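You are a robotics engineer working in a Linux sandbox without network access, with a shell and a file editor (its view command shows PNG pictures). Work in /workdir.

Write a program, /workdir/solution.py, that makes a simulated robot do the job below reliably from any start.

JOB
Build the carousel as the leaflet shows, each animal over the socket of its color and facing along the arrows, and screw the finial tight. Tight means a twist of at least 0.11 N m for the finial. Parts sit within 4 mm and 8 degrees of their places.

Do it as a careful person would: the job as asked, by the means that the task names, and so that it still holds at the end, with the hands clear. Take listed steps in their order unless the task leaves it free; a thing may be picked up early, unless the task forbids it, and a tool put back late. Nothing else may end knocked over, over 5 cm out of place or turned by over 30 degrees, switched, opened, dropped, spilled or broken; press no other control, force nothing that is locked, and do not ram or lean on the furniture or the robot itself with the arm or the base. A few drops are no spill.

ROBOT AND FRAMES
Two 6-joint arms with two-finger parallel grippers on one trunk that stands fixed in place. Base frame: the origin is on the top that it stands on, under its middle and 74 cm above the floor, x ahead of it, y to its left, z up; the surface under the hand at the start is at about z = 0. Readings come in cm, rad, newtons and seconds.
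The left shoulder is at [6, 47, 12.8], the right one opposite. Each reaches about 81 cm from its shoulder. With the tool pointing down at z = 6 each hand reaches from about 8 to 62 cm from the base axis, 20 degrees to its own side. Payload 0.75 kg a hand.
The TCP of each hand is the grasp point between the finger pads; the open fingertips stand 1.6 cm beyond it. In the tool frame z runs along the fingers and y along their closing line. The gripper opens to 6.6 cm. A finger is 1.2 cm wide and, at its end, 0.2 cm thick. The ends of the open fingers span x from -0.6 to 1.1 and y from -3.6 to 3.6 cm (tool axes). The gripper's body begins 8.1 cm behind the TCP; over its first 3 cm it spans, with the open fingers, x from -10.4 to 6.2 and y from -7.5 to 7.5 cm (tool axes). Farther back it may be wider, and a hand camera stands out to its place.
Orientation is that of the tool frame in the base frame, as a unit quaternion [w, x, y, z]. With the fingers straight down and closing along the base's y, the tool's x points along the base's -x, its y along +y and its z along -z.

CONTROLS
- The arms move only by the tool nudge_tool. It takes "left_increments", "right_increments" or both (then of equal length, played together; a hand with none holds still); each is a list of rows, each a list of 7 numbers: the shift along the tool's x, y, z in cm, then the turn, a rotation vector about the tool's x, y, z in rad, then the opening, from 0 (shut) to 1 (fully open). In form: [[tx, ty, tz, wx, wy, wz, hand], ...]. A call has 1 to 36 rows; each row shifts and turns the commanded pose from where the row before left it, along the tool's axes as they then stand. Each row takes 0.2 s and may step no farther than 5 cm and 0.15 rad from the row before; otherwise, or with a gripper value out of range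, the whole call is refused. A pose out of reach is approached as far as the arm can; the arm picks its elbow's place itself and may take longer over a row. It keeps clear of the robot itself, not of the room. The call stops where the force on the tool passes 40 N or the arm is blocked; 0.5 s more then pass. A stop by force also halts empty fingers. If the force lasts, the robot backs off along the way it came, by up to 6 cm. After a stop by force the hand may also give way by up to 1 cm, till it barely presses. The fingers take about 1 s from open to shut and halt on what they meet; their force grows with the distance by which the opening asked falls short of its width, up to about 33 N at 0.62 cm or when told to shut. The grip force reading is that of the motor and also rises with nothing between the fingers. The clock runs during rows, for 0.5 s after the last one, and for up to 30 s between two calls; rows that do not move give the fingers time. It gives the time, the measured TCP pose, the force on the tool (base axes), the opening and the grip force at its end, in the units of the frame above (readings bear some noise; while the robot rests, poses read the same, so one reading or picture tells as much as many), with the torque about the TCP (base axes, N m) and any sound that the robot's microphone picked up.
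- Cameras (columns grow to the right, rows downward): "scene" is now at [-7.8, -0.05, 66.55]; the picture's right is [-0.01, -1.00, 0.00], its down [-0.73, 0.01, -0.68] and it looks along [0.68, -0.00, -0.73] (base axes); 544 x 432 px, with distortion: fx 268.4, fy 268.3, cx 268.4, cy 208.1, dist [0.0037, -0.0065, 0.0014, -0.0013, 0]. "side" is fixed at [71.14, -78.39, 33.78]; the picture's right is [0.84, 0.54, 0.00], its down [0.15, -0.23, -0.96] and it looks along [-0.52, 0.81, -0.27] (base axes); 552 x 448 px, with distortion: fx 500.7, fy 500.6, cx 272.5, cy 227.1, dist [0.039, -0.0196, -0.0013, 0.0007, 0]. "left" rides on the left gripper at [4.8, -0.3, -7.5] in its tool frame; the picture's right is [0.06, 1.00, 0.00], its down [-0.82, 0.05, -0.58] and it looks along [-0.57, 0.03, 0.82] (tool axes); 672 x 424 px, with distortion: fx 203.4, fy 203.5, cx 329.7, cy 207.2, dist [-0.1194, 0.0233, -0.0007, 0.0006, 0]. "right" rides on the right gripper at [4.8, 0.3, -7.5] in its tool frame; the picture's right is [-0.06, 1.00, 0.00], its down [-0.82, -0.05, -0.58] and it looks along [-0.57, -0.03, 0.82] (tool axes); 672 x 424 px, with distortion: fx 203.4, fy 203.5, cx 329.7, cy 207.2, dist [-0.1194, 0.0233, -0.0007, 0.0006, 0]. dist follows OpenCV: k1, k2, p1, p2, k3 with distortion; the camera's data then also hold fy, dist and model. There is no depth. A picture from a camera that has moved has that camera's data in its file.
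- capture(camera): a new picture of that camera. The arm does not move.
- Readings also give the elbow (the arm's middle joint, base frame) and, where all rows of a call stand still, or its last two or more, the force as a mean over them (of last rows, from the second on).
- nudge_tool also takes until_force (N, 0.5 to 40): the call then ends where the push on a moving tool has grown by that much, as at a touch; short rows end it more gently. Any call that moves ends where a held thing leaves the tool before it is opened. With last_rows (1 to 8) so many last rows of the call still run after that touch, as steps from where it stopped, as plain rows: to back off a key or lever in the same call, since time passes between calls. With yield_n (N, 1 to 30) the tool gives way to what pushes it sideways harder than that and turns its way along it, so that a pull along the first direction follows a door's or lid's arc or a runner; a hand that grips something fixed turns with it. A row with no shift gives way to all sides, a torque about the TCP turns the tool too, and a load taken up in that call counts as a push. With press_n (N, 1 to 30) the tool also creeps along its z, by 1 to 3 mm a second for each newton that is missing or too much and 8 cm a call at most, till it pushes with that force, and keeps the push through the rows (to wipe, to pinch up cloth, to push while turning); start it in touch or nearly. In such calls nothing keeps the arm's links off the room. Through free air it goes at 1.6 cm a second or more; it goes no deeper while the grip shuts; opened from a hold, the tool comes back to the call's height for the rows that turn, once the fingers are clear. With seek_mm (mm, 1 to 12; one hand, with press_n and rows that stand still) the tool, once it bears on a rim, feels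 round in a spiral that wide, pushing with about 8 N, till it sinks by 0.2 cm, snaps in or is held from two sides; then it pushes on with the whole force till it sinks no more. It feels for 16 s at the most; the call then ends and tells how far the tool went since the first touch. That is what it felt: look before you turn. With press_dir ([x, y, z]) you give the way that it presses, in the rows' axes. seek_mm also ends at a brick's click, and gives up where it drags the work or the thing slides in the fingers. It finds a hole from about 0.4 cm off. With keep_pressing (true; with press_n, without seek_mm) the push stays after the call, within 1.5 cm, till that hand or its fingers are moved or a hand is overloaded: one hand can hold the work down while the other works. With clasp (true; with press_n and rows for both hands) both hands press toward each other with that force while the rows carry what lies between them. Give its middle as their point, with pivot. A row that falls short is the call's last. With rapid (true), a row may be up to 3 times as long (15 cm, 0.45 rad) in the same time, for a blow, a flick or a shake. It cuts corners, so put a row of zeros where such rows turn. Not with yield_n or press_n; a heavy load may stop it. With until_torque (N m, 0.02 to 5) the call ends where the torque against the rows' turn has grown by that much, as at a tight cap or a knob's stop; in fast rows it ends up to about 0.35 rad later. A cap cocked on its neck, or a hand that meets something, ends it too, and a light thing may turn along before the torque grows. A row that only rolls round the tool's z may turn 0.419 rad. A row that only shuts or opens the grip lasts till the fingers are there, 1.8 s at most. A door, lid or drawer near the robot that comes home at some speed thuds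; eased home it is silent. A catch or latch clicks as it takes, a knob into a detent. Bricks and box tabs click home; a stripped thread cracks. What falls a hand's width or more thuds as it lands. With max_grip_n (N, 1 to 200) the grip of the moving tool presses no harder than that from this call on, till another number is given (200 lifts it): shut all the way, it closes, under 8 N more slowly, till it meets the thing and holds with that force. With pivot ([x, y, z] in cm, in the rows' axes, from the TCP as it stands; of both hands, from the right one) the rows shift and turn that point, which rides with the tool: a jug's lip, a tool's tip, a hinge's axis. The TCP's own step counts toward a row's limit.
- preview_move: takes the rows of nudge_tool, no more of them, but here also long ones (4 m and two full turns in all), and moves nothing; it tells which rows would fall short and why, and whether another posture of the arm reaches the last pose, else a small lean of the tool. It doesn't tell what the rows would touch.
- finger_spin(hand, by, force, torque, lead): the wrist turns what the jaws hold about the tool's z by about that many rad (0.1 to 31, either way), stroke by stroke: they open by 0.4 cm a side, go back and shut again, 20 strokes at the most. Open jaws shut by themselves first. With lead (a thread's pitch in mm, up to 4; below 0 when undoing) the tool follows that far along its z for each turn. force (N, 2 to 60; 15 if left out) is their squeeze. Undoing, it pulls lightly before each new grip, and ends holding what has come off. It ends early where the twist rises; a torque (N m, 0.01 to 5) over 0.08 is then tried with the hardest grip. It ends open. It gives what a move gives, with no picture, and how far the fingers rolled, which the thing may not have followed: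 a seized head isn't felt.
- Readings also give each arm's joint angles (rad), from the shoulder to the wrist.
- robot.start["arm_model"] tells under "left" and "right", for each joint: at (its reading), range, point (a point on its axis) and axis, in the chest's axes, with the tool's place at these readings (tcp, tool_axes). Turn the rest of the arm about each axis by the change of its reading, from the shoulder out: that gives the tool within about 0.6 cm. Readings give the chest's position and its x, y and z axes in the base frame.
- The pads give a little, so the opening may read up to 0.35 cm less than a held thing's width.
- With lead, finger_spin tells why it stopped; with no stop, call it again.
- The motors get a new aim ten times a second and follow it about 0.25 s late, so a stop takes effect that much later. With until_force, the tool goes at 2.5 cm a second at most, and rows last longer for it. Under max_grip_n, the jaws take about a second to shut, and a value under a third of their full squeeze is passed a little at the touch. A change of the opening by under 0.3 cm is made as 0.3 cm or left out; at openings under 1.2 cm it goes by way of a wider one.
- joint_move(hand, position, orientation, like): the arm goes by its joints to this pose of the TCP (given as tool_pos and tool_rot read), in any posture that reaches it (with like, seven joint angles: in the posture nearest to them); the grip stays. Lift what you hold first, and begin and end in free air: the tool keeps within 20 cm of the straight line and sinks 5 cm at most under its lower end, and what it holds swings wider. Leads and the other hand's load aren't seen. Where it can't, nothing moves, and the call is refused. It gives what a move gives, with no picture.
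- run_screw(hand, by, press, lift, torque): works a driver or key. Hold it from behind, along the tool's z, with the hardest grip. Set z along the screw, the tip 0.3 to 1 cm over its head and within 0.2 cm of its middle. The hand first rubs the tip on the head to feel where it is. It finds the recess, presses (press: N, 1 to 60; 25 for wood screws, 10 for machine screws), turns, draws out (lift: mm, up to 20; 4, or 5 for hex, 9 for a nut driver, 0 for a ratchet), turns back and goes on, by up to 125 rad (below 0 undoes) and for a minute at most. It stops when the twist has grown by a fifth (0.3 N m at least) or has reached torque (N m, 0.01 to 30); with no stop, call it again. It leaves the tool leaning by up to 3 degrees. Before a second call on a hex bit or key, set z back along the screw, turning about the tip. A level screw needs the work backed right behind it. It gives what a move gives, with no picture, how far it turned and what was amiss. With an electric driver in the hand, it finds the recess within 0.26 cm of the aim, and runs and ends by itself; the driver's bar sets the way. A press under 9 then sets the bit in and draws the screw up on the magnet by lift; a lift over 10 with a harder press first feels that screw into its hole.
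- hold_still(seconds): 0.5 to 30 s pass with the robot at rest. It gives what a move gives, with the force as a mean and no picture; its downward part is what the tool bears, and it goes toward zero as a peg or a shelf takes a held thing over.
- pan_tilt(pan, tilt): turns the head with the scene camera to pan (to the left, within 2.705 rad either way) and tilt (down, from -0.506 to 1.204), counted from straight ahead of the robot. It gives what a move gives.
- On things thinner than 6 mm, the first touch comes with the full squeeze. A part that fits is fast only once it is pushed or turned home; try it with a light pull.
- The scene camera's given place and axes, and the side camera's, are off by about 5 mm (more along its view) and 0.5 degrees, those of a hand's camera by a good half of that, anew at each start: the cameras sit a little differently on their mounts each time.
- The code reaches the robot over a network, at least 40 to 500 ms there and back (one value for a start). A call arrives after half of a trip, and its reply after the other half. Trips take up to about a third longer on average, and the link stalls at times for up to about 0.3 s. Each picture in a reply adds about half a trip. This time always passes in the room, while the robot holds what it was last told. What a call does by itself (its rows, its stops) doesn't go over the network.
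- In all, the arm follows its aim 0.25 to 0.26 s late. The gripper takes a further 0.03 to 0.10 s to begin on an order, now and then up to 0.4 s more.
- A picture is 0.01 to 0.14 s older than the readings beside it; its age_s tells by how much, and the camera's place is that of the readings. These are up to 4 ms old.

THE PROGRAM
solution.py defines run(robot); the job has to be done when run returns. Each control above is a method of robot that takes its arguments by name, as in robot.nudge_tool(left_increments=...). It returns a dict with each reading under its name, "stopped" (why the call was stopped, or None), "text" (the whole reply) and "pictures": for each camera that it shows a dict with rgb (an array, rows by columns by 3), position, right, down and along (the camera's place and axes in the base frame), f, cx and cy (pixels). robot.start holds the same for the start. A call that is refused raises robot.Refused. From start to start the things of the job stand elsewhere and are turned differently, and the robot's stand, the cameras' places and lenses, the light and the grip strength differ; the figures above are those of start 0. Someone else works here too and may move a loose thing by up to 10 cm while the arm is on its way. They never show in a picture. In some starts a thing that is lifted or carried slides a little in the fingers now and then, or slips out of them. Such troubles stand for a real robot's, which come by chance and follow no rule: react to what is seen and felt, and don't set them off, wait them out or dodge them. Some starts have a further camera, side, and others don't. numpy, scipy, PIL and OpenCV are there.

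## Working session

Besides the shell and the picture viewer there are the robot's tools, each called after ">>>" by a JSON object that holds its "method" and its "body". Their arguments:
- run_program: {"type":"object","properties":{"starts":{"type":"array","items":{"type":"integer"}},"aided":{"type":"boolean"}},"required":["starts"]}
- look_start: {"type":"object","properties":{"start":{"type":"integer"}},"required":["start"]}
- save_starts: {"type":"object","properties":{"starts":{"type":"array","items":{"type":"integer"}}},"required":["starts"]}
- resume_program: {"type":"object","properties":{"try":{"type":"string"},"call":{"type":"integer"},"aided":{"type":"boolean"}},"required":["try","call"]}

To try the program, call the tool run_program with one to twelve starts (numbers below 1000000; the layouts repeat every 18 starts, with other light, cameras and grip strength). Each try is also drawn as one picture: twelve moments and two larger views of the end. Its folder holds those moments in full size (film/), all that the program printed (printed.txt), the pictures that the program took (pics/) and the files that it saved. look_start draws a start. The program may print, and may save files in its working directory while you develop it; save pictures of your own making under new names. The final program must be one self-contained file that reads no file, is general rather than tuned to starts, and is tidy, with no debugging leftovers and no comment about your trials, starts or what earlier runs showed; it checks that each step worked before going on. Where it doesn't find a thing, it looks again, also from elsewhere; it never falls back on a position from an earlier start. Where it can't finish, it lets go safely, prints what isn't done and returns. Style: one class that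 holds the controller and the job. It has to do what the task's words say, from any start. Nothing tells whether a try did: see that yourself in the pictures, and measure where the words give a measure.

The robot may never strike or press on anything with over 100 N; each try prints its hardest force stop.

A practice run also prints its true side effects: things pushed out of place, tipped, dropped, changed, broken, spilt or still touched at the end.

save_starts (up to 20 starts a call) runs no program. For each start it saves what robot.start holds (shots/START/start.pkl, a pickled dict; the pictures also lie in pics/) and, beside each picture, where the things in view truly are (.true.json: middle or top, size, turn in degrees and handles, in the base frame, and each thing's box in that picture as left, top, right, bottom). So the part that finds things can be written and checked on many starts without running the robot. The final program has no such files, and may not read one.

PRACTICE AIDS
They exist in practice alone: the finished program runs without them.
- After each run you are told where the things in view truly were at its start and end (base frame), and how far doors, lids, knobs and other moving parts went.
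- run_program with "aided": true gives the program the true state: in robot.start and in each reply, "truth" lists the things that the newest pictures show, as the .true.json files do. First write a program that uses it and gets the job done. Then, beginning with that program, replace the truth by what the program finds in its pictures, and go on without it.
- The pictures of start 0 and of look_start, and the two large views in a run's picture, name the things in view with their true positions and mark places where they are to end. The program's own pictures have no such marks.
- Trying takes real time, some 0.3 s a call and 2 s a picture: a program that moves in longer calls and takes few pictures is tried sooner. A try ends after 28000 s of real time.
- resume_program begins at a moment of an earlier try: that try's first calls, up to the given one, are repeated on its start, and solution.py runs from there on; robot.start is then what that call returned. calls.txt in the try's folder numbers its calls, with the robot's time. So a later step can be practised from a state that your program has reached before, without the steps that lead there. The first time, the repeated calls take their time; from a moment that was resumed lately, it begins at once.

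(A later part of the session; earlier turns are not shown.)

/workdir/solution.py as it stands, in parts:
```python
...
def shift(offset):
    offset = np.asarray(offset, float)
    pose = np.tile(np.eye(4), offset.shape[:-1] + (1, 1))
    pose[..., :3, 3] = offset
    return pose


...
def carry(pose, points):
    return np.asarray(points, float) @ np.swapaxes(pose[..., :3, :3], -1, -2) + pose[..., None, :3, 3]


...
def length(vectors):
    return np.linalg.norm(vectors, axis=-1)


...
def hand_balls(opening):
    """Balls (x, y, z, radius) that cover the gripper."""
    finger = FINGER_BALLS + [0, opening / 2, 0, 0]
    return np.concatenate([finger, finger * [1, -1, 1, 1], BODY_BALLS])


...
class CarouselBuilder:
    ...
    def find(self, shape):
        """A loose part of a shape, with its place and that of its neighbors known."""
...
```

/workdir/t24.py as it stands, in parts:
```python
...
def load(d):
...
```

View /workdir/start0/pics/000_scene.png

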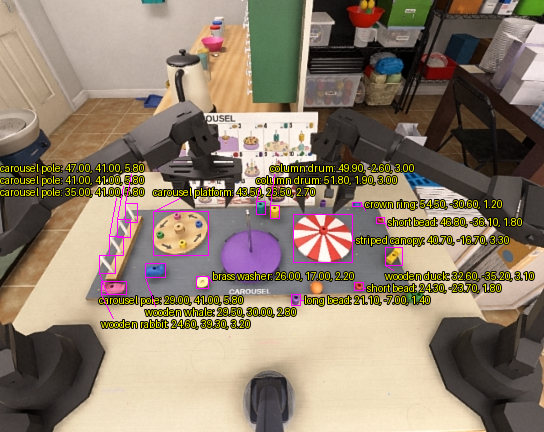

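```bash
cd /workdir && cat t20.py; python3 - <<'E'
import pickle
st,log=pickle.load(open('runs/012_start4/log.pkl','rb'))
seen={}
for a,k,y in log:
    if isinstance(y,dict):
        for t in y.get('truth',[]):
            seen[(t['name'],round(t['centre'][2]),round(t['centre'][0]/3),round(t['centre'][1]/3))]=t
for k,t in seen.items():
    c=t['centre']
    if abs(c[0]-34.5)<8 and abs(c[1]-4.5)<8: print({u:v for u,v in t.items() if u not in('box',)})
E
```

```text
# planner dry run on layouts with perfect execution
from solution import *
from replay import *
import sys,time
def world(k):
    r=Ideal(k); b=CarouselBuilder(r); C=CarouselBuilder.calibrate; CarouselBuilder.calibrate=lambda s,a:None; b.prepare(); CarouselBuilder.calibrate=C
    b.survey(); guesses=b.things; b.things=[]
    T=r.start['truth']; W=b.to_world
    N={'brass washer':[WASHER],'carousel platform':[PLATFORM],'column drum':[TEAL_DRUM,YELLOW_DRUM],'striped canopy':[CANOPY],'crown ring':[RING],'carousel pole':[POLE]*4,'short bead':[SHORT_BEAD]*2,'wooden duck':[DUCK],'long bead':[LONG_BEAD]*2,'wooden whale':[WHALE],'wooden rabbit':[RABBIT],'wooden snail':[SNAIL]}
    w=[t for t in T if t['name']=='brass washer']
    if w: W=shift(np.array([-8.5,12.5,2.2])-w[0]['centre'])
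    for t in T:
        if t['name'] not in N: continue
        s=N[t['name']].pop(0)
        R=turn(Z,t['yaw']*DEG)@(turn(Y,t['tilt']*DEG) if s.rounded else turn(X,t['tilt']*DEG))
        p=W@shift(t['centre'])@R@shift(-s.middle); p[2,3]+=max(0,-carry(p,s.corners)[:,2].min())
        b.note(s,p,True)
    for g in guesses:
        if all(length(spot_of(t.pose,t.shape.middle)[:2]-g.pose[:2,3])>2.5 for t in b.things) and b.wanted(g.shape): b.note(g.shape,g.pose,True)
    return b
def tdesc(arm,tool): 
    z=tool[:3,2]; return 'az%4.0f tilt%3.0f %s'%(heading(z)/DEG,np.arccos(-z[2])/DEG,'top' if tool[2,0]>0 else 'low')
def simulate(b,verbose=True):
    for shape,socket in STEPS:
        c=[t for t in b.things if t.shape is shape and not t.seated]; st=b.station(shape,socket)
        if not c: print('missing',shape.name); th=b.note(shape,st.seats[0],True); th.seated=True; th.socket=socket; continue
        th=c[0]; t0=time.time(); txt=''; seat=st.seats[0]; cost=None
        for i in range(4):
            try: p=b.plan(th,st)
            except Setback as e: txt+=' FAIL'; break
            cost=cost or p.cost
            txt+=' [%s w%.1f pick %s'%(p.arm.name[0],p.width,tdesc(p.arm,p.pose@inverse(p.hold)))
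            if p.rest is None:
                ent=shift(st.depth*UP)@st.seats@inverse(p.hold); cs,dp=b.lowering_costs(p.arm,st,ent,np.full(len(ent),p.width),b.solids(th,False)); j=(cs+st.costs).argmin(); seat=st.seats[j]
                txt+=' -> %s drop %.1f]'%(tdesc(p.arm,ent[j]),st.depth-dp[j]); break
            txt+=' -> rest %s lean %.0f]'%(p.rest[:2,3].round(),lean_of(p.rest)/DEG); th.pose=p.rest
        if verbose or 'FAIL' in txt or 'rest' in txt or cost>5: print('%-11s %-6s %4.1f %.1fs'%(shape.name,socket or '',cost or -1,time.time()-t0),txt,flush=True)
        th.pose=seat; th.seated=True; th.socket=socket
if __name__=='__main__':
  for k in sys.argv[2:]:
    print('==',k); simulate(world(int(k)),sys.argv[1]=='v')
{'name': 'brass washer', 'centre': [37.3, 4.3, 20.9], 'size': [3.2, 3.2, 0.4], 'yaw': -113.0, 'tilt': 11, 'foot_top_z': [20.3, 21.5]}
{'name': 'brass washer', 'centre': [34.3, 4.7, 21.1], 'size': [3.2, 3.2, 0.4], 'yaw': -112.0, 'tilt': 9, 'foot_top_z': [20.6, 21.6]}
{'name': 'brass washer', 'centre': [34.4, 4.6, 21.7], 'size': [3.2, 3.2, 0.4], 'yaw': -113.0, 'tilt': 9, 'foot_top_z': [21.1, 22.2]}
{'name': 'brass washer', 'centre': [34.4, 4.3, 21.0], 'size': [3.2, 3.2, 0.4], 'yaw': -113.0, 'tilt': 9, 'foot_top_z': [20.5, 21.5]}
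{'name': 'brass washer', 'centre': [34.5, 4.6, 20.9], 'size': [3.2, 3.2, 0.4], 'yaw': -113.0, 'tilt': 9, 'foot_top_z': [20.4, 21.4]}
{'name': 'brass washer', 'centre': [34.4, 4.4, 20.1], 'size': [3.2, 3.2, 0.4], 'yaw': -113.0, 'tilt': 9, 'foot_top_z': [19.6, 20.6]}
{'name': 'brass washer', 'centre': [34.4, 4.5, 19.6], 'size': [3.2, 3.2, 0.4], 'yaw': -112.0, 'tilt': 10, 'foot_top_z': [19.0, 20.1]}
{'name': 'brass washer', 'centre': [34.4, 4.5, 5.4], 'size': [3.2, 3.2, 0.4], 'yaw': -113.0, 'tilt': 10, 'foot_top_z': [4.8, 5.9]}
{'name': 'brass washer', 'centre': [34.4, 4.5, 3.6], 'size': [3.2, 3.2, 0.4], 'yaw': -113.0, 'tilt': 0, 'foot_top_z': [3.4, 3.8]}
{'name': 'carousel platform', 'centre': [37.3, 5.1, 30.7], 'size': [16.4, 16.4, 3.0], 'yaw': 129.0, 'tilt': 47, 'foot_top_z': [21.5, 39.8]}
{'name': 'carousel platform', 'centre': [34.6, 4.6, 22.9], 'size': [16.4, 16.4, 3.0], 'yaw': -180.0, 'tilt': 1, 'foot_top_z': [21.3, 24.5]}
{'name': 'carousel platform', 'centre': [34.4, 4.4, 22.3], 'size': [16.4, 16.4, 3.0], 'yaw': 180.0, 'tilt': 3, 'foot_top_z': [20.3, 24.3]}
{'name': 'carousel platform', 'centre': [34.5, 4.3, 21.7], 'size': [16.4, 16.4, 3.0], 'yaw': 180.0, 'tilt': 3, 'foot_top_z': [19.7, 23.8]}
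{'name': 'brass washer', 'centre': [34.5, 4.5, 3.6], 'size': [3.2, 3.2, 0.4], 'yaw': -113.0, 'tilt': 0, 'foot_top_z': [3.4, 3.8]}
{'name': 'carousel platform', 'centre': [34.4, 4.6, 22.3], 'size': [16.4, 16.4, 3.0], 'yaw': 179.0, 'tilt': 3, 'foot_top_z': [20.2, 24.3]}
{'name': 'carousel platform', 'centre': [34.6, 4.3, 20.9], 'size': [16.4, 16.4, 3.0], 'yaw': 179.0, 'tilt': 5, 'foot_top_z': [18.5, 23.2]}
{'name': 'brass washer', 'centre': [34.5, 4.2, 3.6], 'size': [3.2, 3.2, 0.4], 'yaw': -102.0, 'tilt': 0, 'foot_top_z': [3.4, 3.8]}
{'name': 'carousel platform', 'centre': [34.5, 4.2, 5.7], 'size': [16.4, 16.4, 3.0], 'yaw': 180.0, 'tilt': 1, 'foot_top_z': [4.1, 7.4]}
{'name': 'carousel platform', 'centre': [34.5, 4.3, 5.3], 'size': [16.4, 16.4, 3.0], 'yaw': -161.0, 'tilt': 0, 'foot_top_z': [3.8, 6.8]}
{'name': 'column drum', 'centre': [40.0, 1.2, 22.8], 'size': [3.0, 3.0, 3.6], 'yaw': -91.0, 'tilt': 59, 'foot_top_z': [20.5, 25.0]}
{'name': 'column drum', 'centre': [36.3, 2.3, 23.5], 'size': [3.0, 3.0, 3.6], 'yaw': -56.0, 'tilt': 1, 'foot_top_z': [21.7, 25.3]}
{'name': 'column drum', 'centre': [34.4, 4.2, 23.4], 'size': [3.0, 3.0, 3.6], 'yaw': -56.0, 'tilt': 1, 'foot_top_z': [21.6, 25.3]}
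{'name': 'column drum', 'centre': [34.5, 4.5, 22.8], 'size': [3.0, 3.0, 3.6], 'yaw': -159.0, 'tilt': 1, 'foot_top_z': [20.9, 24.6]}
{'name': 'column drum', 'centre': [34.6, 4.1, 21.3], 'size': [3.0, 3.0, 3.6], 'yaw': -55.0, 'tilt': 3, 'foot_top_z': [19.4, 23.2]}
{'name': 'column drum', 'centre': [34.4, 4.2, 12.2], 'size': [3.0, 3.0, 3.6], 'yaw': -37.0, 'tilt': 0, 'foot_top_z': [10.4, 14.0]}
{'name': 'column drum', 'centre': [34.5, 4.2, 8.6], 'size': [3.0, 3.0, 3.6], 'yaw': -139.0, 'tilt': 0, 'foot_top_z': [6.8, 10.4]}
{'name': 'column drum', 'centre': [38.5, 6.6, 25.8], 'size': [3.0, 3.0, 3.6], 'yaw': 15.0, 'tilt': 53, 'foot_top_z': [23.0, 28.6]}
{'name': 'column drum', 'centre': [34.4, 4.2, 23.5], 'size': [3.0, 3.0, 3.6], 'yaw': -56.0, 'tilt': 1, 'foot_top_z': [21.6, 25.3]}
{'name': 'column drum', 'centre': [34.5, 4.1, 22.7], 'size': [3.0, 3.0, 3.6], 'yaw': -56.0, 'tilt': 1, 'foot_top_z': [20.8, 24.5]}
{'name': 'column drum', 'centre': [34.4, 4.3, 22.3], 'size': [3.0, 3.0, 3.6], 'yaw': -55.0, 'tilt': 1, 'foot_top_z': [20.5, 24.2]}
{'name': 'column drum', 'centre': [34.5, 4.1, 21.5], 'size': [3.0, 3.0, 3.6], 'yaw': -56.0, 'tilt': 2, 'foot_top_z': [19.6, 23.4]}
{'name': 'column drum', 'centre': [34.5, 4.2, 12.2], 'size': [3.0, 3.0, 3.6], 'yaw': -37.0, 'tilt': 0, 'foot_top_z': [10.4, 14.0]}
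{'name': 'carousel pole', 'centre': [28.4, 4.1, 11.9], 'size': [0.8, 0.8, 9.2], 'yaw': 87.0, 'tilt': 1, 'foot_top_z': [7.3, 16.5]}
{'name': 'carousel pole', 'centre': [28.7, 3.9, 12.0], 'size': [0.8, 0.8, 9.2], 'yaw': 90.0, 'tilt': 1, 'foot_top_z': [7.4, 16.7]}
{'name': 'carousel pole', 'centre': [28.8, 3.9, 10.7], 'size': [0.8, 0.8, 9.2], 'yaw': 90.0, 'tilt': 0, 'foot_top_z': [6.1, 15.3]}
{'name': 'column drum', 'centre': [34.4, 4.2, 8.6], 'size': [3.0, 3.0, 3.6], 'yaw': -139.0, 'tilt': 0, 'foot_top_z': [6.8, 10.4]}
{'name': 'carousel pole', 'centre': [29.1, 2.7, 9.5], 'size': [0.8, 0.8, 9.2], 'yaw': 105.0, 'tilt': 3, 'foot_top_z': [4.9, 14.1]}
{'name': 'carousel pole', 'centre': [26.6, 8.8, 11.9], 'size': [0.8, 0.8, 9.2], 'yaw': 89.0, 'tilt': 0, 'foot_top_z': [7.3, 16.5]}
{'name': 'carousel pole', 'centre': [28.4, 4.1, 10.4], 'size': [0.8, 0.8, 9.2], 'yaw': 88.0, 'tilt': 2, 'foot_top_z': [5.7, 15.0]}
{'name': 'carousel pole', 'centre': [28.4, 4.2, 10.8], 'size': [0.8, 0.8, 9.2], 'yaw': 88.0, 'tilt': 1, 'foot_top_z': [6.2, 15.4]}
{'name': 'carousel pole', 'centre': [29.0, 2.6, 9.2], 'size': [0.8, 0.8, 9.2], 'yaw': 127.0, 'tilt': 2, 'foot_top_z': [4.6, 13.8]}
{'name': 'carousel pole', 'centre': [34.7, -1.4, 11.7], 'size': [0.8, 0.8, 9.2], 'yaw': -148.0, 'tilt': 0, 'foot_top_z': [7.1, 16.3]}
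{'name': 'carousel pole', 'centre': [35.0, -1.7, 12.0], 'size': [0.8, 0.8, 9.2], 'yaw': -148.0, 'tilt': 1, 'foot_top_z': [7.4, 16.6]}
{'name': 'carousel pole', 'centre': [35.0, -1.6, 11.4], 'size': [0.8, 0.8, 9.2], 'yaw': -148.0, 'tilt': 1, 'foot_top_z': [6.8, 16.0]}
{'name': 'carousel pole', 'centre': [35.0, -1.6, 9.8], 'size': [0.8, 0.8, 9.2], 'yaw': -148.0, 'tilt': 1, 'foot_top_z': [5.2, 14.4]}
{'name': 'carousel pole', 'centre': [36.8, -0.8, 9.5], 'size': [0.8, 0.8, 9.2], 'yaw': -131.0, 'tilt': 3, 'foot_top_z': [4.9, 14.1]}
{'name': 'carousel pole', 'centre': [34.9, -1.5, 11.3], 'size': [0.8, 0.8, 9.2], 'yaw': -148.0, 'tilt': 1, 'foot_top_z': [6.7, 15.9]}
{'name': 'carousel pole', 'centre': [36.3, -1.2, 9.2], 'size': [0.8, 0.8, 9.2], 'yaw': -136.0, 'tilt': 0, 'foot_top_z': [4.6, 13.8]}
{'name': 'carousel pole', 'centre': [37.2, 8.3, 12.0], 'size': [0.8, 0.8, 9.2], 'yaw': -98.0, 'tilt': 2, 'foot_top_z': [7.4, 16.6]}
{'name': 'carousel pole', 'centre': [40.2, 4.9, 11.9], 'size': [0.8, 0.8, 9.2], 'yaw': -98.0, 'tilt': 1, 'foot_top_z': [7.3, 16.5]}
{'name': 'carousel pole', 'centre': [40.1, 4.9, 11.0], 'size': [0.8, 0.8, 9.2], 'yaw': -98.0, 'tilt': 1, 'foot_top_z': [6.4, 15.6]}
{'name': 'carousel pole', 'centre': [40.3, 5.0, 9.7], 'size': [0.8, 0.8, 9.2], 'yaw': -98.0, 'tilt': 2, 'foot_top_z': [5.1, 14.3]}
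{'name': 'carousel platform', 'centre': [34.4, 4.2, 5.3], 'size': [16.4, 16.4, 3.0], 'yaw': -161.0, 'tilt': 0, 'foot_top_z': [3.8, 6.8]}
{'name': 'carousel pole', 'centre': [40.5, 4.9, 11.0], 'size': [0.8, 0.8, 9.2], 'yaw': -97.0, 'tilt': 0, 'foot_top_z': [6.4, 15.6]}
{'name': 'carousel pole', 'centre': [40.0, 6.2, 9.2], 'size': [0.8, 0.8, 9.2], 'yaw': -83.0, 'tilt': 1, 'foot_top_z': [4.6, 13.8]}
{'name': 'carousel pole', 'centre': [30.3, 7.5, 12.9], 'size': [0.8, 0.8, 9.2], 'yaw': -37.0, 'tilt': 1, 'foot_top_z': [8.3, 17.6]}
{'name': 'carousel pole', 'centre': [33.6, 10.1, 11.8], 'size': [0.8, 0.8, 9.2], 'yaw': -35.0, 'tilt': 1, 'foot_top_z': [7.2, 16.4]}
{'name': 'carousel pole', 'centre': [33.6, 9.9, 11.2], 'size': [0.8, 0.8, 9.2], 'yaw': -35.0, 'tilt': 1, 'foot_top_z': [6.6, 15.8]}
{'name': 'carousel pole', 'centre': [33.1, 9.7, 9.5], 'size': [0.8, 0.8, 9.2], 'yaw': -17.0, 'tilt': 3, 'foot_top_z': [4.8, 14.1]}
{'name': 'carousel pole', 'centre': [32.6, 9.8, 9.2], 'size': [0.8, 0.8, 9.2], 'yaw': -22.0, 'tilt': 0, 'foot_top_z': [4.6, 13.8]}
{'name': 'short bead', 'centre': [29.8, 7.6, 23.2], 'size': [1.9, 1.9, 1.2], 'yaw': 146.0, 'tilt': 14, 'foot_top_z': [22.3, 24.1]}
{'name': 'short bead', 'centre': [31.1, 10.8, 15.8], 'size': [1.9, 1.9, 1.2], 'yaw': 106.0, 'tilt': 2, 'foot_top_z': [15.1, 16.4]}
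{'name': 'short bead', 'centre': [33.3, 10.0, 15.7], 'size': [1.9, 1.9, 1.2], 'yaw': 104.0, 'tilt': 7, 'foot_top_z': [15.0, 16.5]}
{'name': 'short bead', 'centre': [33.6, 9.9, 15.1], 'size': [1.9, 1.9, 1.2], 'yaw': 103.0, 'tilt': 16, 'foot_top_z': [14.2, 16.0]}
{'name': 'short bead', 'centre': [33.7, 9.7, 13.9], 'size': [1.9, 1.9, 1.2], 'yaw': 90.0, 'tilt': 28, 'foot_top_z': [12.7, 15.0]}
{'name': 'short bead', 'centre': [33.9, 9.8, 11.8], 'size': [1.9, 1.9, 1.2], 'yaw': 125.0, 'tilt': 54, 'foot_top_z': [10.3, 13.2]}
{'name': 'short bead', 'centre': [35.3, 9.2, 5.2], 'size': [1.9, 1.9, 1.2], 'yaw': 25.0, 'tilt': 180, 'foot_top_z': [4.6, 5.8]}
{'name': 'short bead', 'centre': [36.2, -1.6, 14.6], 'size': [1.9, 1.9, 1.2], 'yaw': 169.0, 'tilt': 4, 'foot_top_z': [14.0, 15.3]}
{'name': 'short bead', 'centre': [36.2, -1.4, 14.6], 'size': [1.9, 1.9, 1.2], 'yaw': 169.0, 'tilt': 4, 'foot_top_z': [13.9, 15.3]}
{'name': 'short bead', 'centre': [35.2, 9.3, 5.5], 'size': [1.9, 1.9, 1.2], 'yaw': 25.0, 'tilt': 178, 'foot_top_z': [4.8, 6.1]}
{'name': 'short bead', 'centre': [36.1, -1.7, 14.2], 'size': [1.9, 1.9, 1.2], 'yaw': 170.0, 'tilt': 3, 'foot_top_z': [13.5, 14.9]}
{'name': 'short bead', 'centre': [36.0, -1.6, 15.7], 'size': [1.9, 1.9, 1.2], 'yaw': 169.0, 'tilt': 4, 'foot_top_z': [15.0, 16.4]}
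{'name': 'short bead', 'centre': [35.8, -1.3, 15.5], 'size': [1.9, 1.9, 1.2], 'yaw': 169.0, 'tilt': 4, 'foot_top_z': [14.9, 16.2]}
{'name': 'short bead', 'centre': [36.0, -1.5, 14.5], 'size': [1.9, 1.9, 1.2], 'yaw': 169.0, 'tilt': 4, 'foot_top_z': [13.8, 15.2]}
{'name': 'short bead', 'centre': [36.1, -1.5, 13.0], 'size': [1.9, 1.9, 1.2], 'yaw': 169.0, 'tilt': 3, 'foot_top_z': [12.3, 13.7]}
{'name': 'short bead', 'centre': [36.1, -1.1, 8.6], 'size': [1.9, 1.9, 1.2], 'yaw': 162.0, 'tilt': 3, 'foot_top_z': [7.9, 9.2]}
{'name': 'short bead', 'centre': [36.3, -1.2, 6.6], 'size': [1.9, 1.9, 1.2], 'yaw': 164.0, 'tilt': 0, 'foot_top_z': [6.0, 7.2]}
{'name': 'brass washer', 'centre': [34.4, 4.2, 3.6], 'size': [3.2, 3.2, 0.4], 'yaw': -105.0, 'tilt': 1, 'foot_top_z': [3.4, 3.8]}
{'name': 'long bead', 'centre': [32.8, -0.6, 21.8], 'size': [1.9, 1.9, 2.8], 'yaw': 52.0, 'tilt': 20, 'foot_top_z': [20.1, 23.5]}
{'name': 'long bead', 'centre': [31.6, 3.5, 16.3], 'size': [1.9, 1.9, 2.8], 'yaw': 80.0, 'tilt': 1, 'foot_top_z': [14.9, 17.7]}
{'name': 'long bead', 'centre': [28.9, 2.6, 15.7], 'size': [1.9, 1.9, 2.8], 'yaw': 75.0, 'tilt': 1, 'foot_top_z': [14.3, 17.1]}
{'name': 'long bead', 'centre': [28.9, 2.5, 13.9], 'size': [1.9, 1.9, 2.8], 'yaw': 75.0, 'tilt': 3, 'foot_top_z': [12.5, 15.4]}
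{'name': 'long bead', 'centre': [29.1, 2.4, 7.5], 'size': [1.9, 1.9, 2.8], 'yaw': 81.0, 'tilt': 1, 'foot_top_z': [6.1, 8.9]}
{'name': 'long bead', 'centre': [29.0, 2.5, 7.4], 'size': [1.9, 1.9, 2.8], 'yaw': 80.0, 'tilt': 0, 'foot_top_z': [6.0, 8.8]}
{'name': 'wooden rabbit', 'centre': [35.6, -1.4, 16.7], 'size': [5.1, 1.6, 3.9], 'yaw': 12.0, 'tilt': 1, 'foot_top_z': [14.7, 18.7]}
{'name': 'wooden rabbit', 'centre': [35.5, -1.6, 16.3], 'size': [5.1, 1.6, 3.9], 'yaw': 11.0, 'tilt': 1, 'foot_top_z': [14.3, 18.3]}
{'name': 'wooden rabbit', 'centre': [35.6, -1.4, 16.5], 'size': [5.1, 1.6, 3.9], 'yaw': 11.0, 'tilt': 1, 'foot_top_z': [14.5, 18.5]}
{'name': 'wooden rabbit', 'centre': [35.6, -1.4, 14.9], 'size': [5.1, 1.6, 3.9], 'yaw': 12.0, 'tilt': 1, 'foot_top_z': [12.9, 16.9]}
{'name': 'short bead', 'centre': [35.9, -1.4, 6.4], 'size': [1.9, 1.9, 1.2], 'yaw': 159.0, 'tilt': 2, 'foot_top_z': [5.8, 7.1]}
{'name': 'wooden rabbit', 'centre': [36.8, -0.9, 9.5], 'size': [5.1, 1.6, 3.9], 'yaw': 22.0, 'tilt': 3, 'foot_top_z': [7.5, 11.5]}
{'name': 'wooden rabbit', 'centre': [36.3, -1.2, 9.2], 'size': [5.1, 1.6, 3.9], 'yaw': 16.0, 'tilt': 0, 'foot_top_z': [7.2, 11.1]}
{'name': 'wooden duck', 'centre': [30.4, 6.5, 23.2], 'size': [5.3, 1.6, 3.7], 'yaw': -161.0, 'tilt': 3, 'foot_top_z': [21.3, 25.2]}
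{'name': 'wooden duck', 'centre': [31.0, 7.0, 17.3], 'size': [5.3, 1.6, 3.7], 'yaw': -163.0, 'tilt': 9, 'foot_top_z': [15.0, 19.5]}
{'name': 'wooden duck', 'centre': [32.4, 9.4, 16.8], 'size': [5.3, 1.6, 3.7], 'yaw': -164.0, 'tilt': 12, 'foot_top_z': [14.4, 19.2]}
{'name': 'wooden duck', 'centre': [32.3, 9.5, 16.5], 'size': [5.3, 1.6, 3.7], 'yaw': -163.0, 'tilt': 12, 'foot_top_z': [14.1, 18.9]}
{'name': 'wooden duck', 'centre': [32.3, 9.4, 15.0], 'size': [5.3, 1.6, 3.7], 'yaw': -163.0, 'tilt': 12, 'foot_top_z': [12.6, 17.4]}
{'name': 'short bead', 'centre': [34.4, 9.2, 5.2], 'size': [1.9, 1.9, 1.2], 'yaw': 35.0, 'tilt': 180, 'foot_top_z': [4.6, 5.8]}
{'name': 'wooden duck', 'centre': [32.8, 10.0, 9.3], 'size': [5.3, 1.6, 3.7], 'yaw': -164.0, 'tilt': 10, 'foot_top_z': [7.1, 11.6]}
{'name': 'wooden duck', 'centre': [32.5, 9.8, 7.9], 'size': [5.3, 1.6, 3.7], 'yaw': -160.0, 'tilt': 0, 'foot_top_z': [6.0, 9.7]}
{'name': 'wooden whale', 'centre': [27.1, -0.6, 16.9], 'size': [5.2, 1.6, 3.2], 'yaw': -66.0, 'tilt': 2, 'foot_top_z': [15.3, 18.6]}
{'name': 'wooden whale', 'centre': [29.1, 2.1, 15.5], 'size': [5.2, 1.6, 3.2], 'yaw': -69.0, 'tilt': 1, 'foot_top_z': [13.9, 17.2]}
{'name': 'wooden whale', 'centre': [29.2, 2.1, 14.7], 'size': [5.2, 1.6, 3.2], 'yaw': -69.0, 'tilt': 1, 'foot_top_z': [13.0, 16.3]}
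{'name': 'wooden whale', 'centre': [29.2, 2.1, 14.3], 'size': [5.2, 1.6, 3.2], 'yaw': -69.0, 'tilt': 2, 'foot_top_z': [12.6, 15.9]}
{'name': 'wooden whale', 'centre': [29.0, 2.6, 10.4], 'size': [5.2, 1.6, 3.2], 'yaw': -69.0, 'tilt': 0, 'foot_top_z': [8.8, 12.0]}
{'name': 'striped canopy', 'centre': [34.5, 4.1, 23.1], 'size': [17.6, 17.6, 4.2], 'yaw': -34.0, 'tilt': 2, 'foot_top_z': [20.6, 25.7]}
{'name': 'striped canopy', 'centre': [34.7, 4.4, 23.6], 'size': [17.6, 17.6, 4.2], 'yaw': -34.0, 'tilt': 0, 'foot_top_z': [21.5, 25.8]}
{'name': 'striped canopy', 'centre': [34.5, 4.3, 21.5], 'size': [17.6, 17.6, 4.2], 'yaw': -34.0, 'tilt': 4, 'foot_top_z': [18.7, 24.3]}
{'name': 'striped canopy', 'centre': [34.0, 4.2, 23.7], 'size': [17.6, 17.6, 4.2], 'yaw': -34.0, 'tilt': 0, 'foot_top_z': [21.5, 26.0]}
{'name': 'striped canopy', 'centre': [34.2, 4.4, 23.1], 'size': [17.6, 17.6, 4.2], 'yaw': -34.0, 'tilt': 2, 'foot_top_z': [20.7, 25.5]}
{'name': 'striped canopy', 'centre': [34.3, 4.1, 21.7], 'size': [17.6, 17.6, 4.2], 'yaw': -35.0, 'tilt': 4, 'foot_top_z': [18.7, 24.6]}
{'name': 'striped canopy', 'centre': [34.4, 4.5, 22.9], 'size': [17.6, 17.6, 4.2], 'yaw': -34.0, 'tilt': 2, 'foot_top_z': [20.5, 25.3]}
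{'name': 'striped canopy', 'centre': [34.5, 4.3, 17.4], 'size': [17.6, 17.6, 4.2], 'yaw': -34.0, 'tilt': 2, 'foot_top_z': [15.0, 19.7]}
{'name': 'striped canopy', 'centre': [34.5, 4.2, 16.1], 'size': [17.6, 17.6, 4.2], 'yaw': -34.0, 'tilt': 0, 'foot_top_z': [14.0, 18.2]}
{'name': 'crown ring', 'centre': [36.8, 6.5, 22.0], 'size': [2.8, 2.8, 1.2], 'yaw': -87.0, 'tilt': 1, 'foot_top_z': [21.4, 22.6]}
{'name': 'crown ring', 'centre': [34.6, 4.1, 21.7], 'size': [2.8, 2.8, 1.2], 'yaw': -88.0, 'tilt': 1, 'foot_top_z': [21.1, 22.3]}
{'name': 'crown ring', 'centre': [34.4, 4.1, 21.9], 'size': [2.8, 2.8, 1.2], 'yaw': -88.0, 'tilt': 0, 'foot_top_z': [21.3, 22.5]}
{'name': 'crown ring', 'centre': [34.7, 4.5, 22.6], 'size': [2.8, 2.8, 1.2], 'yaw': -87.0, 'tilt': 1, 'foot_top_z': [21.9, 23.2]}
{'name': 'crown ring', 'centre': [34.5, 4.2, 20.6], 'size': [2.8, 2.8, 1.2], 'yaw': -88.0, 'tilt': 0, 'foot_top_z': [19.9, 21.2]}
{'name': 'crown ring', 'centre': [34.6, 4.3, 20.1], 'size': [2.8, 2.8, 1.2], 'yaw': -87.0, 'tilt': 1, 'foot_top_z': [19.5, 20.8]}
{'name': 'crown ring', 'centre': [34.5, 4.3, 18.8], 'size': [2.8, 2.8, 1.2], 'yaw': -88.0, 'tilt': 0, 'foot_top_z': [18.2, 19.4]}
```

```bash
cd /workdir && tail -25 runs/012_start9/printed.txt | cut -c1-220; python3 - <<'E'
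import pickle,glob
for f in sorted(glob.glob('runs/*/log.pkl')):
    try: st,log=pickle.load(open(f,'rb'))
    except Exception as e: continue
    for i,(a,k,y) in enumerate(log):
        if isinstance(y,dict) and (y.get('stopped') or 'out of reach' in y.get('text','')) and 'until_torque' not in k:
            n='left' if 'left_increments' in k else 'right'
            print(f,i,a,y.get('stopped'),y.get(n+'_tool_pos'),y.get(n+'_joint angles'),y.get(n+'_elbow'))
        elif isinstance(y,str): print(f,i,a,y[:200])
E
```

```text
 plan right cost 1.6 w 1.6 at [-7.1 -41.6 1.1] lean 0 
SETBACK the right arm stopped: short of its goal
Traceback (most recent call last):
  File "solution.py", line 1499, in harness
    try: job(t)
         ~~~^^^
  File "solution.py", line 1551, in job
    th = b.find(shape); m = b.plan(th, b.station(shape, socket)); b.pick(th, m)
                                                                  ~~~~~~^^^^^^^
  File "solution.py", line 1314, in pick
    self.slide(arm, tool, tolerance=0.13)
    ~~~~~~~~~~^^^^^^^^^^^^^^^^^^^^^^^^^^^
  File "solution.py", line 812, in slide
    self.glide(arm, self.line(arm, goal), speed)
    ~~~~~~~~~~^^^^^^^^^^^^^^^^^^^^^^^^^^^^^^^^^^
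  File "solution.py", line 796, in glide
    self.drive(arm, commands, speed, rests)
    ~~~~~~~~~~^^^^^^^^^^^^^^^^^^^^^^^^^^^^^
  File "solution.py", line 773, in drive
    self.play(arm, np.vstack([waypoints[1:], np.tile(corners[-1], (rests, 1))]), **options)
    ~~~~~~~~~^^^^^^^^^^^^^^^^^^^^^^^^^^^^^^^^^^^^^^^^^^^^^^^^^^^^^^^^^^^^^^^^^^^^^^^^^^^^^^
  File "solution.py", line 785, in play
    raise Setback(f"the {arm.name} arm stopped: {reply['stopped'] or 'short of its goal'}")
<run_path>.Setback: the right arm stopped: short of its goal
calls 587 clock 942.9 cpu 39
runs/008_start4/log.pkl 58 nudge_tool None [18.62, -38.41, 8.29] [0.223, -0.206, 0.0, 2.433, 0.288, 1.424, 0.654] [5.7, -47.11, 43.4]
runs/012_start9/log.pkl 571 nudge_tool None [22.71, -42.93, 4.65] [-0.449, -0.044, 0.0, 2.557, 0.613, 1.258, 0.478] [10.2, -48.99, 43.01]
runs/012_start9/log.pkl 580 nudge_tool None [22.57, -42.61, 4.87] [-0.445, -0.049, 0.0, 2.562, 0.621, 1.269, 0.482] [9.99, -48.91, 43.12]
runs/012_start9/log.pkl 586 nudge_tool None [22.67, -42.8, 4.75] [-0.447, -0.047, 0.0, 2.559, 0.614, 1.264, 0.476] [10.09, -49.01, 43.0]
runs/015_start4/log.pkl 27 finger_spin the jaws are shut, and hold nothing [28.26, -47.28, 25.21] [-0.003, -0.782, 0.0, 2.203, -0.012, 1.223, 0.021] [-10.91, -47.0, 38.3]
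runs/015_start4/log.pkl 30 finger_spin the jaws are shut, and hold nothing [28.26, -47.28, 25.21] [-0.003, -0.782, 0.0, 2.203, -0.012, 1.223, 0.021] [-10.91, -47.0, 38.3]
runs/015_start4/log.pkl 33 finger_spin the jaws are shut, and hold nothing [28.26, -47.28, 25.2] [-0.003, -0.784, 0.0, 2.203, -0.012, 1.223, 0.021] [-10.9, -46.9, 38.33]
runs/015_start4/log.pkl 36 finger_spin the jaws are shut, and hold nothing [28.26, -47.28, 25.2] [-0.003, -0.784, 0.0, 2.203, -0.012, 1.223, 0.021] [-10.9, -46.9, 38.33]
runs/017_start4/log.pkl 15 finger_spin the force on the tool changed by as much as was asked; the commanded pose is now the measured one [28.24, -47.8, 26.25] [0.005, -0.768, 0.0, 2.159, -0.049, 1.267, 0.01] [-10.6, -47.11, 38.48]
runs/017_start4/log.pkl 18 finger_spin the jaws are shut, and hold nothing [28.24, -47.8, 26.25] [0.005, -0.768, 0.0, 2.159, -0.049, 1.267, 0.01] [-10.6, -47.11, 38.48]
runs/017_start4/log.pkl 21 finger_spin the jaws are shut, and hold nothing [28.24, -47.81, 26.25] [0.005, -0.768, 0.0, 2.159, -0.049, 1.267, 0.01] [-10.6, -47.11, 38.48]
runs/017_start4/log.pkl 24 finger_spin the jaws are shut, and hold nothing [28.24, -47.81, 26.25] [0.005, -0.768, 0.0, 2.159, -0.049, 1.267, 0.01] [-10.6, -47.11, 38.48]
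```

```bash
cd /workdir && cat replay.py | head -80; grep -h verify runs/012_start4/printed.txt
```

```text
"""Offline robots: Replay(run folder) feeds recorded replies; Ideal(start) moves perfectly and shows the start's pictures."""
import pickle,glob,cv2,numpy as np,json
from scipy.spatial.transform import Rotation as Rot
class Replay:
    offline=True
    class Refused(Exception): pass
    def __init__(s,d):
        s.d=d; s.start,s.log=pickle.load(open(d+'/log.pkl','rb')); s.i=0; s.files=sorted(f for f in glob.glob(d+'/pics/*.png') if '/000_' not in f); s.files.sort(key=lambda f:int(f.split('/')[-1].split('_')[0])); s.k=0
    def __getattr__(s,a):
        def f(**k):
            if s.i>=len(s.log): raise KeyboardInterrupt('end of log')
            n,kk,x=s.log[s.i]
            if n!=a: raise KeyboardInterrupt('log differs at %d: %s vs %s'%(s.i,n,a))
            s.i+=1
            if isinstance(x,str): raise s.Refused(x)
            x=dict(x); P={}
            for c,p in x['pictures'].items():
                P[c]=dict(p,rgb=cv2.imread(s.files[s.k])[...,::-1].copy()); assert c in s.files[s.k]; s.k+=1
            x['pictures']=P
            return x
        return f
class Ideal:
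    offline=True
    class Refused(Exception): pass
    def __init__(s,k):
        s.start=pickle.load(open(f'shots/{k}/start.pkl','rb')); s.now=dict(s.start); s.rows=0
        s.start['truth']=json.load(open(f'shots/{k}/pics/000_scene.true.json'))['things']
    def nudge_tool(s,**k):
        s.now=dict(s.now)
        for h in('left','right'):
            rows=k.get(h+'_increments')
            if not rows: continue
            assert 1<=len(rows)<=36
            q=s.now[h+'_tool_rot']; R=Rot.from_quat([*q[1:],q[0]]); p=np.array(s.now[h+'_tool_pos'])
            for r in rows:
                assert np.linalg.norm(r[:3])<=5 and np.linalg.norm(r[3:6])<=.15 and 0<=r[6]<=1,r
                p=p+R.apply(r[:3]); R=R*Rot.from_rotvec(r[3:6]); s.rows+=1
            q=R.as_quat(); s.now[h+'_tool_pos']=list(p); s.now[h+'_tool_rot']=[q[3],*q[:3]]; s.now[h+'_width']=r[6]*6.6
        return s.now
    def __getattr__(s,a): return lambda **k: s.now
  verify 77 [0.4 0.6 -4.7 0.0 0.1 0.6] sh 0.57 cov [1.00 0.59]
  verify 107 [0.6 1.7 0.7 0.1 0.1 -0.0] sh 0.72 cov [0.61 0.89]
  verify 144 [1.2 -2.8 -1.8 -0.2 -1.2 -0.6] sh 0.60 cov [1.00 0.65]
  verify 180 [0.1 -2.7 0.4 0.2 -0.0 -1.5] sh 0.62 cov [0.64 0.80]
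  verify 264 [3.0 -0.3 0.7 0.0 -0.4 -0.1] sh 0.67 cov [0.99 0.70]
  verify 313 [0.7 -2.1 -0.7 -0.4 -1.3 -0.2] sh 0.75 cov [1.00 0.81]
  verify 393 [2.7 -2.1 0.4 -0.1 -0.5 -0.2] sh 0.72 cov [1.00 0.82]
  verify 413 [1.1 -2.6 -0.7 -0.6 -1.0 -0.1] sh 0.78 cov [1.00 0.74]
  verify 449 [0.0 0.0 0.0 0.0 0.0 0.0] sh 0.00 cov [0.17 0.00]
  verify 503 [-1.8 0.7 -0.4 0.1 -0.0 -0.5] sh 0.84 cov [0.11 0.71]
  verify 623 [0.0 0.0 0.0 0.0 0.0 0.0] sh 0.00 cov [0.00 0.00]
  verify 654 [-0.0 -0.0 0.0 0.0 0.0 0.0] sh 0.00 cov [0.00 0.00]
  verify 699 [1.1 -1.2 -0.1 -0.1 0.0 -0.9] sh 0.88 cov [0.60 0.70]
  verify 867 [4.0 0.6 -6.1 0.0 0.1 4.1] sh 0.65 cov [0.63 0.83]
  verify 928 [-3.9 1.9 -0.0 -0.4 0.6 -0.5] sh 0.79 cov [0.64 0.72]
  verify 957 [1.2 -0.7 0.6 -0.0 -0.3 2.3] sh 0.81 cov [0.68 0.70]
  verify 1062 [-3.6 -2.1 1.5 -0.0 -0.5 1.1] sh 0.75 cov [0.61 0.91]
  verify 1092 [-2.7 -2.2 -1.4 0.0 -0.1 0.3] sh 0.69 cov [1.00 0.75]
```

```bash
cd /workdir && python3 - <<'E'
import pickle,glob
for f,i in (('runs/008_start4/log.pkl',58),('runs/012_start9/log.pkl',571),('runs/012_start9/log.pkl',586)):
    st,log=pickle.load(open(f,'rb')); a,k,y=log[i]; print(y['text'][:420]); print(y['right_tool_pos'],y['right_tool_rot'])
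E
ls runs/012_start4 runs/012_start4/pics | head -20; cat t25.py
```

```text
clock: 118.8
left_tool_pos: [27.05, 46.26, 25.46]
left_tool_rot: [0.215, -0.008, 0.976, -0.029]
left_force: [0.5, -0.3, -0.2]
left_torque: [0.0, 0.02, 0.03]
left_width: 6.6
left_finger_force: 0.0
left_joint angles: [-0.026, -0.78, 0.0, 2.175, 0.066, 1.316, -0.012]
left_elbow: [-10.88, 46.6, 38.29]
right_tool_pos: [18.62, -38.41, 8.29]
right_tool_rot: [-0.281, 0.26, 0.924, 0.014]
right_force: [-1.0, -1.2, -3.4]
right_
[18.62, -38.41, 8.29] [-0.281, 0.26, 0.924, 0.014]
clock: 931.6
left_tool_pos: [27.98, 47.32, 25.63]
left_tool_rot: [0.237, -0.016, 0.971, -0.002]
left_force: [0.2, 0.2, 0.0]
left_torque: [0.03, 0.0, 0.0]
left_width: 2.86
left_finger_force: 0.1
left_joint angles: [-0.019, -0.777, 0.0, 2.18, 0.003, 1.26, 0.012]
left_elbow: [-10.81, 46.69, 38.4]
right_tool_pos: [22.71, -42.93, 4.65]
right_tool_rot: [-0.3, 0.564, 0.732, 0.239]
right_force: [-0.1, -0.2, 3.0]
right_torque
[22.71, -42.93, 4.65] [-0.3, 0.564, 0.732, 0.239]
clock: 942.9
left_tool_pos: [27.97, 47.32, 25.63]
left_tool_rot: [0.237, -0.016, 0.971, -0.002]
left_force: [-0.5, -0.2, 0.2]
left_torque: [0.03, 0.0, 0.01]
left_width: 2.86
left_finger_force: 0.1
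left_joint angles: [-0.019, -0.777, 0.0, 2.18, 0.003, 1.26, 0.012]
left_elbow: [-10.81, 46.69, 38.4]
right_tool_pos: [22.67, -42.8, 4.75]
right_tool_rot: [-0.3, 0.562, 0.732, 0.241]
right_force: [0.3, 0.3, 3.0]
right_torque
[22.67, -42.8, 4.75] [-0.3, 0.562, 0.732, 0.241]
runs/012_start4:
calls.txt
film
film.png
log.pkl
marks.pkl
pics
printed.txt
solution.py
views.pkl

runs/012_start4/pics:
000_left.json
000_left.png
000_right.json
000_right.png
000_scene.json
000_scene.png
000_side.json
000_side.png
# montage: python3 t25.py [cols=4] [half=100] RUN:call,call RUN:call...
from t24 import *; from dbg import *; from solution import *
opt=dict(a.split('=') for a in sys.argv[1:] if '=' in a); ims=[]; half=int(opt.get('half',100)); size=int(opt.get('size',400))
for a in sys.argv[1:]:
    if '=' in a: continue
    run,cs=a.split(':'); V=load(run); calls=sorted(V)
    for c in map(int,cs.split(',')):
        v=V[c]; items=[]
        if v.by!='head':
            a=v.arm; nxt=V[calls[min(calls.index(c)+1,len(calls)-1)]].b; na=next(x for x in nxt.arms if x.name==a.name)
            if a.load: items=[(a.load.shape.pieces,v.tool@na.hold,(0,255,0))]
        if opt.get('all'): items+=[(t.shape.pieces,t.pose,(0,255,255)) for t in v.b.things if t.sure and (v.by=='head' or t is not v.arm.load)]
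        centre=(336,int(opt.get('y',190))) if v.by!='head' else project(v,[(0,0,8)])[0]
        im=show(v,items,centre,half,size/2/half); cv2.putText(im,str(c),(5,20),0,.7,(0,255,255),2); ims.append(im)
mont(ims,int(opt.get('cols',4)),'v/a.png')
```

```bash
cd /workdir && python3 - <<'E'
import pickle,glob,numpy as np
from solution import *
for f,i in (('runs/008_start4/log.pkl',58),('runs/012_start9/log.pkl',571),('runs/012_start9/log.pkl',586)):
    st,log=pickle.load(open(f,'rb')); a,k,y=log[i]; t=y['text']; j=t.find('out of reach'); print(t[max(0,j-250):j+250])
# nearest approach of the hand's balls to the own shoulder axis over all runs
rows=[]
for f in sorted(glob.glob('runs/*/log.pkl')):
    try: st,log=pickle.load(open(f,'rb'))
    except Exception: continue
    for i,(a,k,y) in enumerate(log):
        if a!='nudge_tool' or not isinstance(y,dict): continue
        n='left' if 'left_increments' in k else 'right'
        w,x,yy,z=y[n+'_tool_rot']; P=shift(y[n+'_tool_pos']); P[:3,:3]=Rotation.from_quat([x,yy,z,w]).as_matrix()
        B=hand_balls(y[n+'_width']); p=carry(P,B[:,:3])-[6,47*(1 if n=='left' else -1),0]
        r=length(p[:,:2])-B[:,3]; r[p[:,2]>22]=99; j=r.argmin()
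        rows.append((r[j],p[j,2],B[j],f[5:16],i,'out of reach' in y['text']))
rows.sort(key=lambda r:r[0])
for r in rows[:25]: print('%.1f z %.1f'%r[:2],*r[2:])
E
```

```text
: [-0.281, 0.26, 0.924, 0.014]
right_force: [-1.0, -1.2, -3.4]
right_torque: [0.07, 0.26, 0.01]
right_width: 6.6
right_finger_force: 0.1
right_joint angles: [0.223, -0.206, 0.0, 2.433, 0.288, 1.424, 0.654]
right_elbow: [5.7, -47.11, 43.4]
right hand out of reach, approached as far as the arm can: row 5 (row 5: the arm would meet the robot's body; short by 0.6 cm and 0.14 rad)
right joints allow a turn about the tool's z of: [2.269, -3.665]
chest position: [0.02, 0.02, 12.83]
chest axes: [[1.0, 0
[-0.3, 0.564, 0.732, 0.239]
right_force: [-0.1, -0.2, 3.0]
right_torque: [0.04, 0.12, 0.15]
right_width: 2.86
right_finger_force: 0.0
right_joint angles: [-0.449, -0.044, 0.0, 2.557, 0.613, 1.258, 0.478]
right_elbow: [10.2, -48.99, 43.01]
right hand out of reach, approached as far as the arm can: row 2 (row 2: the arm would meet the robot's body; short by 0.7 cm and 0.0 rad)
right joints allow a turn about the tool's z of: [2.443, -3.491]
chest position: [0.02, 0.03, 12.81]
chest axes: [[1.0, 0.
: [-0.3, 0.562, 0.732, 0.241]
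right_force: [0.3, 0.3, 3.0]
right_torque: [0.07, 0.12, 0.11]
right_width: 2.86
right_finger_force: 0.0
right_joint angles: [-0.447, -0.047, 0.0, 2.559, 0.614, 1.264, 0.476]
right_elbow: [10.09, -49.01, 43.0]
right hand out of reach, approached as far as the arm can: row 2 (row 2: the arm would meet the robot's body; short by 0.8 cm and 0.017 rad)
right joints allow a turn about the tool's z of: [2.443, -3.491]
chest position: [0.02, 0.03, 12.81]
chest axes: [[1.0, 
7.5 z 21.3 [ 4.8  0.4 -7.7  1.6] 009_start4/ 188 False
8.5 z 19.1 [-10.1  -1.1 -10.5   1.6] 008_start6/ 130 False
9.2 z 17.4 [ 4.8 -0.4 -9.5  1.6] 008_start6/ 132 False
9.4 z 21.7 [-1.6 -6.1 -9.8  2.1] 012_start9/ 511 False
9.7 z 20.6 [-10.1  -1.1 -10.5   1.6] 012_start9/ 509 False
9.8 z 16.3 [ 1.6 -6.1 -9.8  2.1] 012_start9/ 573 False
10.0 z 21.6 [  0.    0.  -16.5   4.2] 008_start13 124 False
10.1 z 16.5 [ 1.6 -6.1 -9.8  2.1] 012_start9/ 582 False
10.1 z 18.2 [-10.1   1.1 -10.5   1.6] 012_start4/ 871 False
10.2 z 13.1 [ 1.6 -6.1 -9.8  2.1] 012_start9/ 569 False
10.2 z 16.0 [ 4.8 -0.4 -9.5  1.6] 008_start6/ 57 False
10.2 z 13.0 [ 1.6 -6.1 -9.8  2.1] 012_start9/ 577 False
10.2 z 13.0 [ 1.6 -6.1 -9.8  2.1] 012_start9/ 584 False
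10.2 z 12.9 [ 1.6 -6.1 -9.8  2.1] 012_start9/ 579 False
10.2 z 13.4 [ 1.6 -6.1 -9.8  2.1] 012_start9/ 578 False
10.2 z 12.9 [ 1.6 -6.1 -9.8  2.1] 012_start9/ 575 False
10.3 z 12.8 [ 1.6 -6.1 -9.8  2.1] 012_start9/ 580 True
10.3 z 16.2 [ 1.6 -6.1 -9.8  2.1] 012_start9/ 567 False
10.4 z 13.3 [ 1.6 -6.1 -9.8  2.1] 012_start9/ 585 False
10.4 z 13.2 [ 1.6 -6.1 -9.8  2.1] 012_start9/ 570 False
10.4 z 12.7 [ 1.6 -6.1 -9.8  2.1] 012_start9/ 586 True
10.4 z 13.4 [ 1.6 -6.1 -9.8  2.1] 012_start9/ 576 False
10.5 z 19.4 [-1.6  6.1 -9.8  2.1] 009_start4/ 190 False
10.5 z 12.6 [ 1.6 -6.1 -9.8  2.1] 012_start9/ 571 True
10.9 z 18.4 [-10.1  -1.1 -10.5   1.6] 008_start6/ 55 False
```

```bash
cd /workdir && python3 - <<'E'
import pickle,glob
R={}
for f in sorted(glob.glob('runs/*/log.pkl')):
    try: st,log=pickle.load(open(f,'rb'))
    except Exception as e: continue
    m=max([max(y.get('left_finger_force',0),y.get('right_finger_force',0)) for a,k,y in log if isinstance(y,dict)] or [0])
    s=f.split('/')[1].split('_')[1]; R[s]=max(R.get(s,0),m)
print(R)
E
cut -c1-200 runs/021_start4/printed.txt; cut -c1-200 runs/020_start4/printed.txt
```

```text
{'start13': 0.2, 'start4': 20.9, 'start6': 0.2, 'start0': 33.7, 'start9': 20.8}
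0 pull 1146 tip [-0.22 0.09 21.18] F [4 -7 1] lag [-4 -33 -5 4 1 -1]   ([34.4, 4.5, 22.4], -104.0, 1) [([34.5, 4.3, 10.8], -89.0)]
down off 0.25 1153 tip [-0.00 -0.09 20.50] F [-4 5 7] lag [0 1 -5 2 -2 1]   ([34.6, 4.3, 21.8], -104.0, 4) [([34.5, 4.3, 10.8], -89.0)]
down off 0.20 1158 tip [-0.05 -0.05 20.39] F [-5 8 5] lag [-1 4 -5 4 1 0]   ([34.5, 4.3, 21.7], -104.0, 0) [([34.5, 4.3, 10.8], -89.0)]
down off 0.15 1162 tip [-0.05 -0.07 20.42] F [-8 12 2] lag [-2 -6 1 3 -4 3]   ([34.5, 4.3, 21.7], -104.0, 0) [([34.5, 4.3, 10.8], -89.0)]
down off 0.10 1169 tip [-0.11 -0.08 20.42] F [-5 8 1] lag [-3 -3 -12 4 6 -2]   ([34.5, 4.3, 21.7], -104.0, 0) [([34.5, 4.3, 10.8], -89.0)]
down 1172 tip [-0.09 -0.10 20.39] F [-4 7 3] lag [-2 -2 -14 3 9 -3]   ([34.5, 4.2, 21.7], -104.0, 0) [([34.5, 4.3, 10.8], -89.0)]
turned 1174 tip [-0.13 -0.11 20.41] F [7 -12 4] lag [4 -34 -3 3 7 -0]   ([34.5, 4.3, 21.7], -146.0, 0) [([34.5, 4.3, 10.8], -89.0)]
42 pull 1176 tip [-0.15 -0.01 20.42] F [8 -13 -5] lag [2 -57 -3 6 3 -2]   ([34.4, 4.4, 21.7], -146.0, 0) [([34.4, 4.4, 10.8], -89.0)]
42 more pull 1178 tip [-0.13 0.03 20.42] F [7 -12 -3] lag [2 -57 -4 6 4 -1]   ([34.4, 4.4, 21.7], -146.0, 0) [([34.4, 4.4, 10.8], -89.0)]
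calls 34 clock 1905.5 cpu 1
F 0 T 0.05 1436 Tz 0.06 w 4.20 g 0 q6 34   ([34.5, 4.7, 20.9], -128.0) [-113.0]
F 0 T 0.08 1443 Tz 0.07 w 4.20 g 0 q6 34   ([34.5, 4.7, 20.9], -128.0) [-113.0]
F 200 T 0.10 1450 Tz -0.16 w 2.79 g 20 q6 -28 stopped in row 3 (left hand): the torque grew by the amount   ([34.5, 4.7, 20.9], -127.0) [-113.0]
   after reset [-0.12 0.49 20.95] None
F 200 T 0.13 1462 Tz -0.15 w 2.79 g 20 q6 -30 stopped in row 3 (left hand): the torque grew by the amount   ([34.5, 4.7, 20.9], -128.0) [-113.0]
   after reset [-0.13 0.40 21.22] None
F 200 T 0.16 1474 Tz -0.19 w 2.76 g 20 q6 -29 stopped in row 3 (left hand): the torque grew by the amount   ([34.5, 4.7, 20.9], -128.0) [-113.0]
   after reset [-0.17 0.49 21.39] None
F 200 T 0.19 1485 Tz -0.12 w 2.79 g 20 q6 -24 stopped in row 3 (left hand): the torque grew by the amount   ([34.5, 4.7, 20.9], -128.0) [-113.0]
   after reset [-0.18 0.44 20.94] None
F 200 T 0.22 1493 Tz 0.22 w 2.82 g 20 q6 33   ([34.4, 4.6, 20.9], -129.0) [-115.0]
F 200 T 0.26 1504 Tz 0.23 w 2.82 g 20 q6 32   ([34.3, 4.5, 20.9], -131.0) [-116.0]
F 200 T 0.30 1511 Tz 0.25 w 2.82 g 20 q6 32   ([34.3, 4.5, 20.9], -131.0) [-116.0]
F 200 T 1.00 1522 Tz 0.33 w 2.76 g 20 q6 32   ([34.6, 4.6, 20.9], -144.0) [-129.0]
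F 200 T 1.00 1533 Tz 0.28 w 2.79 g 20 q6 32   ([34.6, 4.6, 20.9], -145.0) [-130.0]
F 200 T 1.00 1544 Tz 0.26 w 2.76 g 20 q6 33   ([34.5, 4.7, 20.9], -146.0) [-131.0]
F 200 T 1.00 1555 Tz 0.25 w 2.76 g 20 q6 32   ([34.6, 4.6, 20.9], -149.0) [-134.0]
-- end call 1558 t 2395.5
calls 126 clock 2395.5 cpu 2
```

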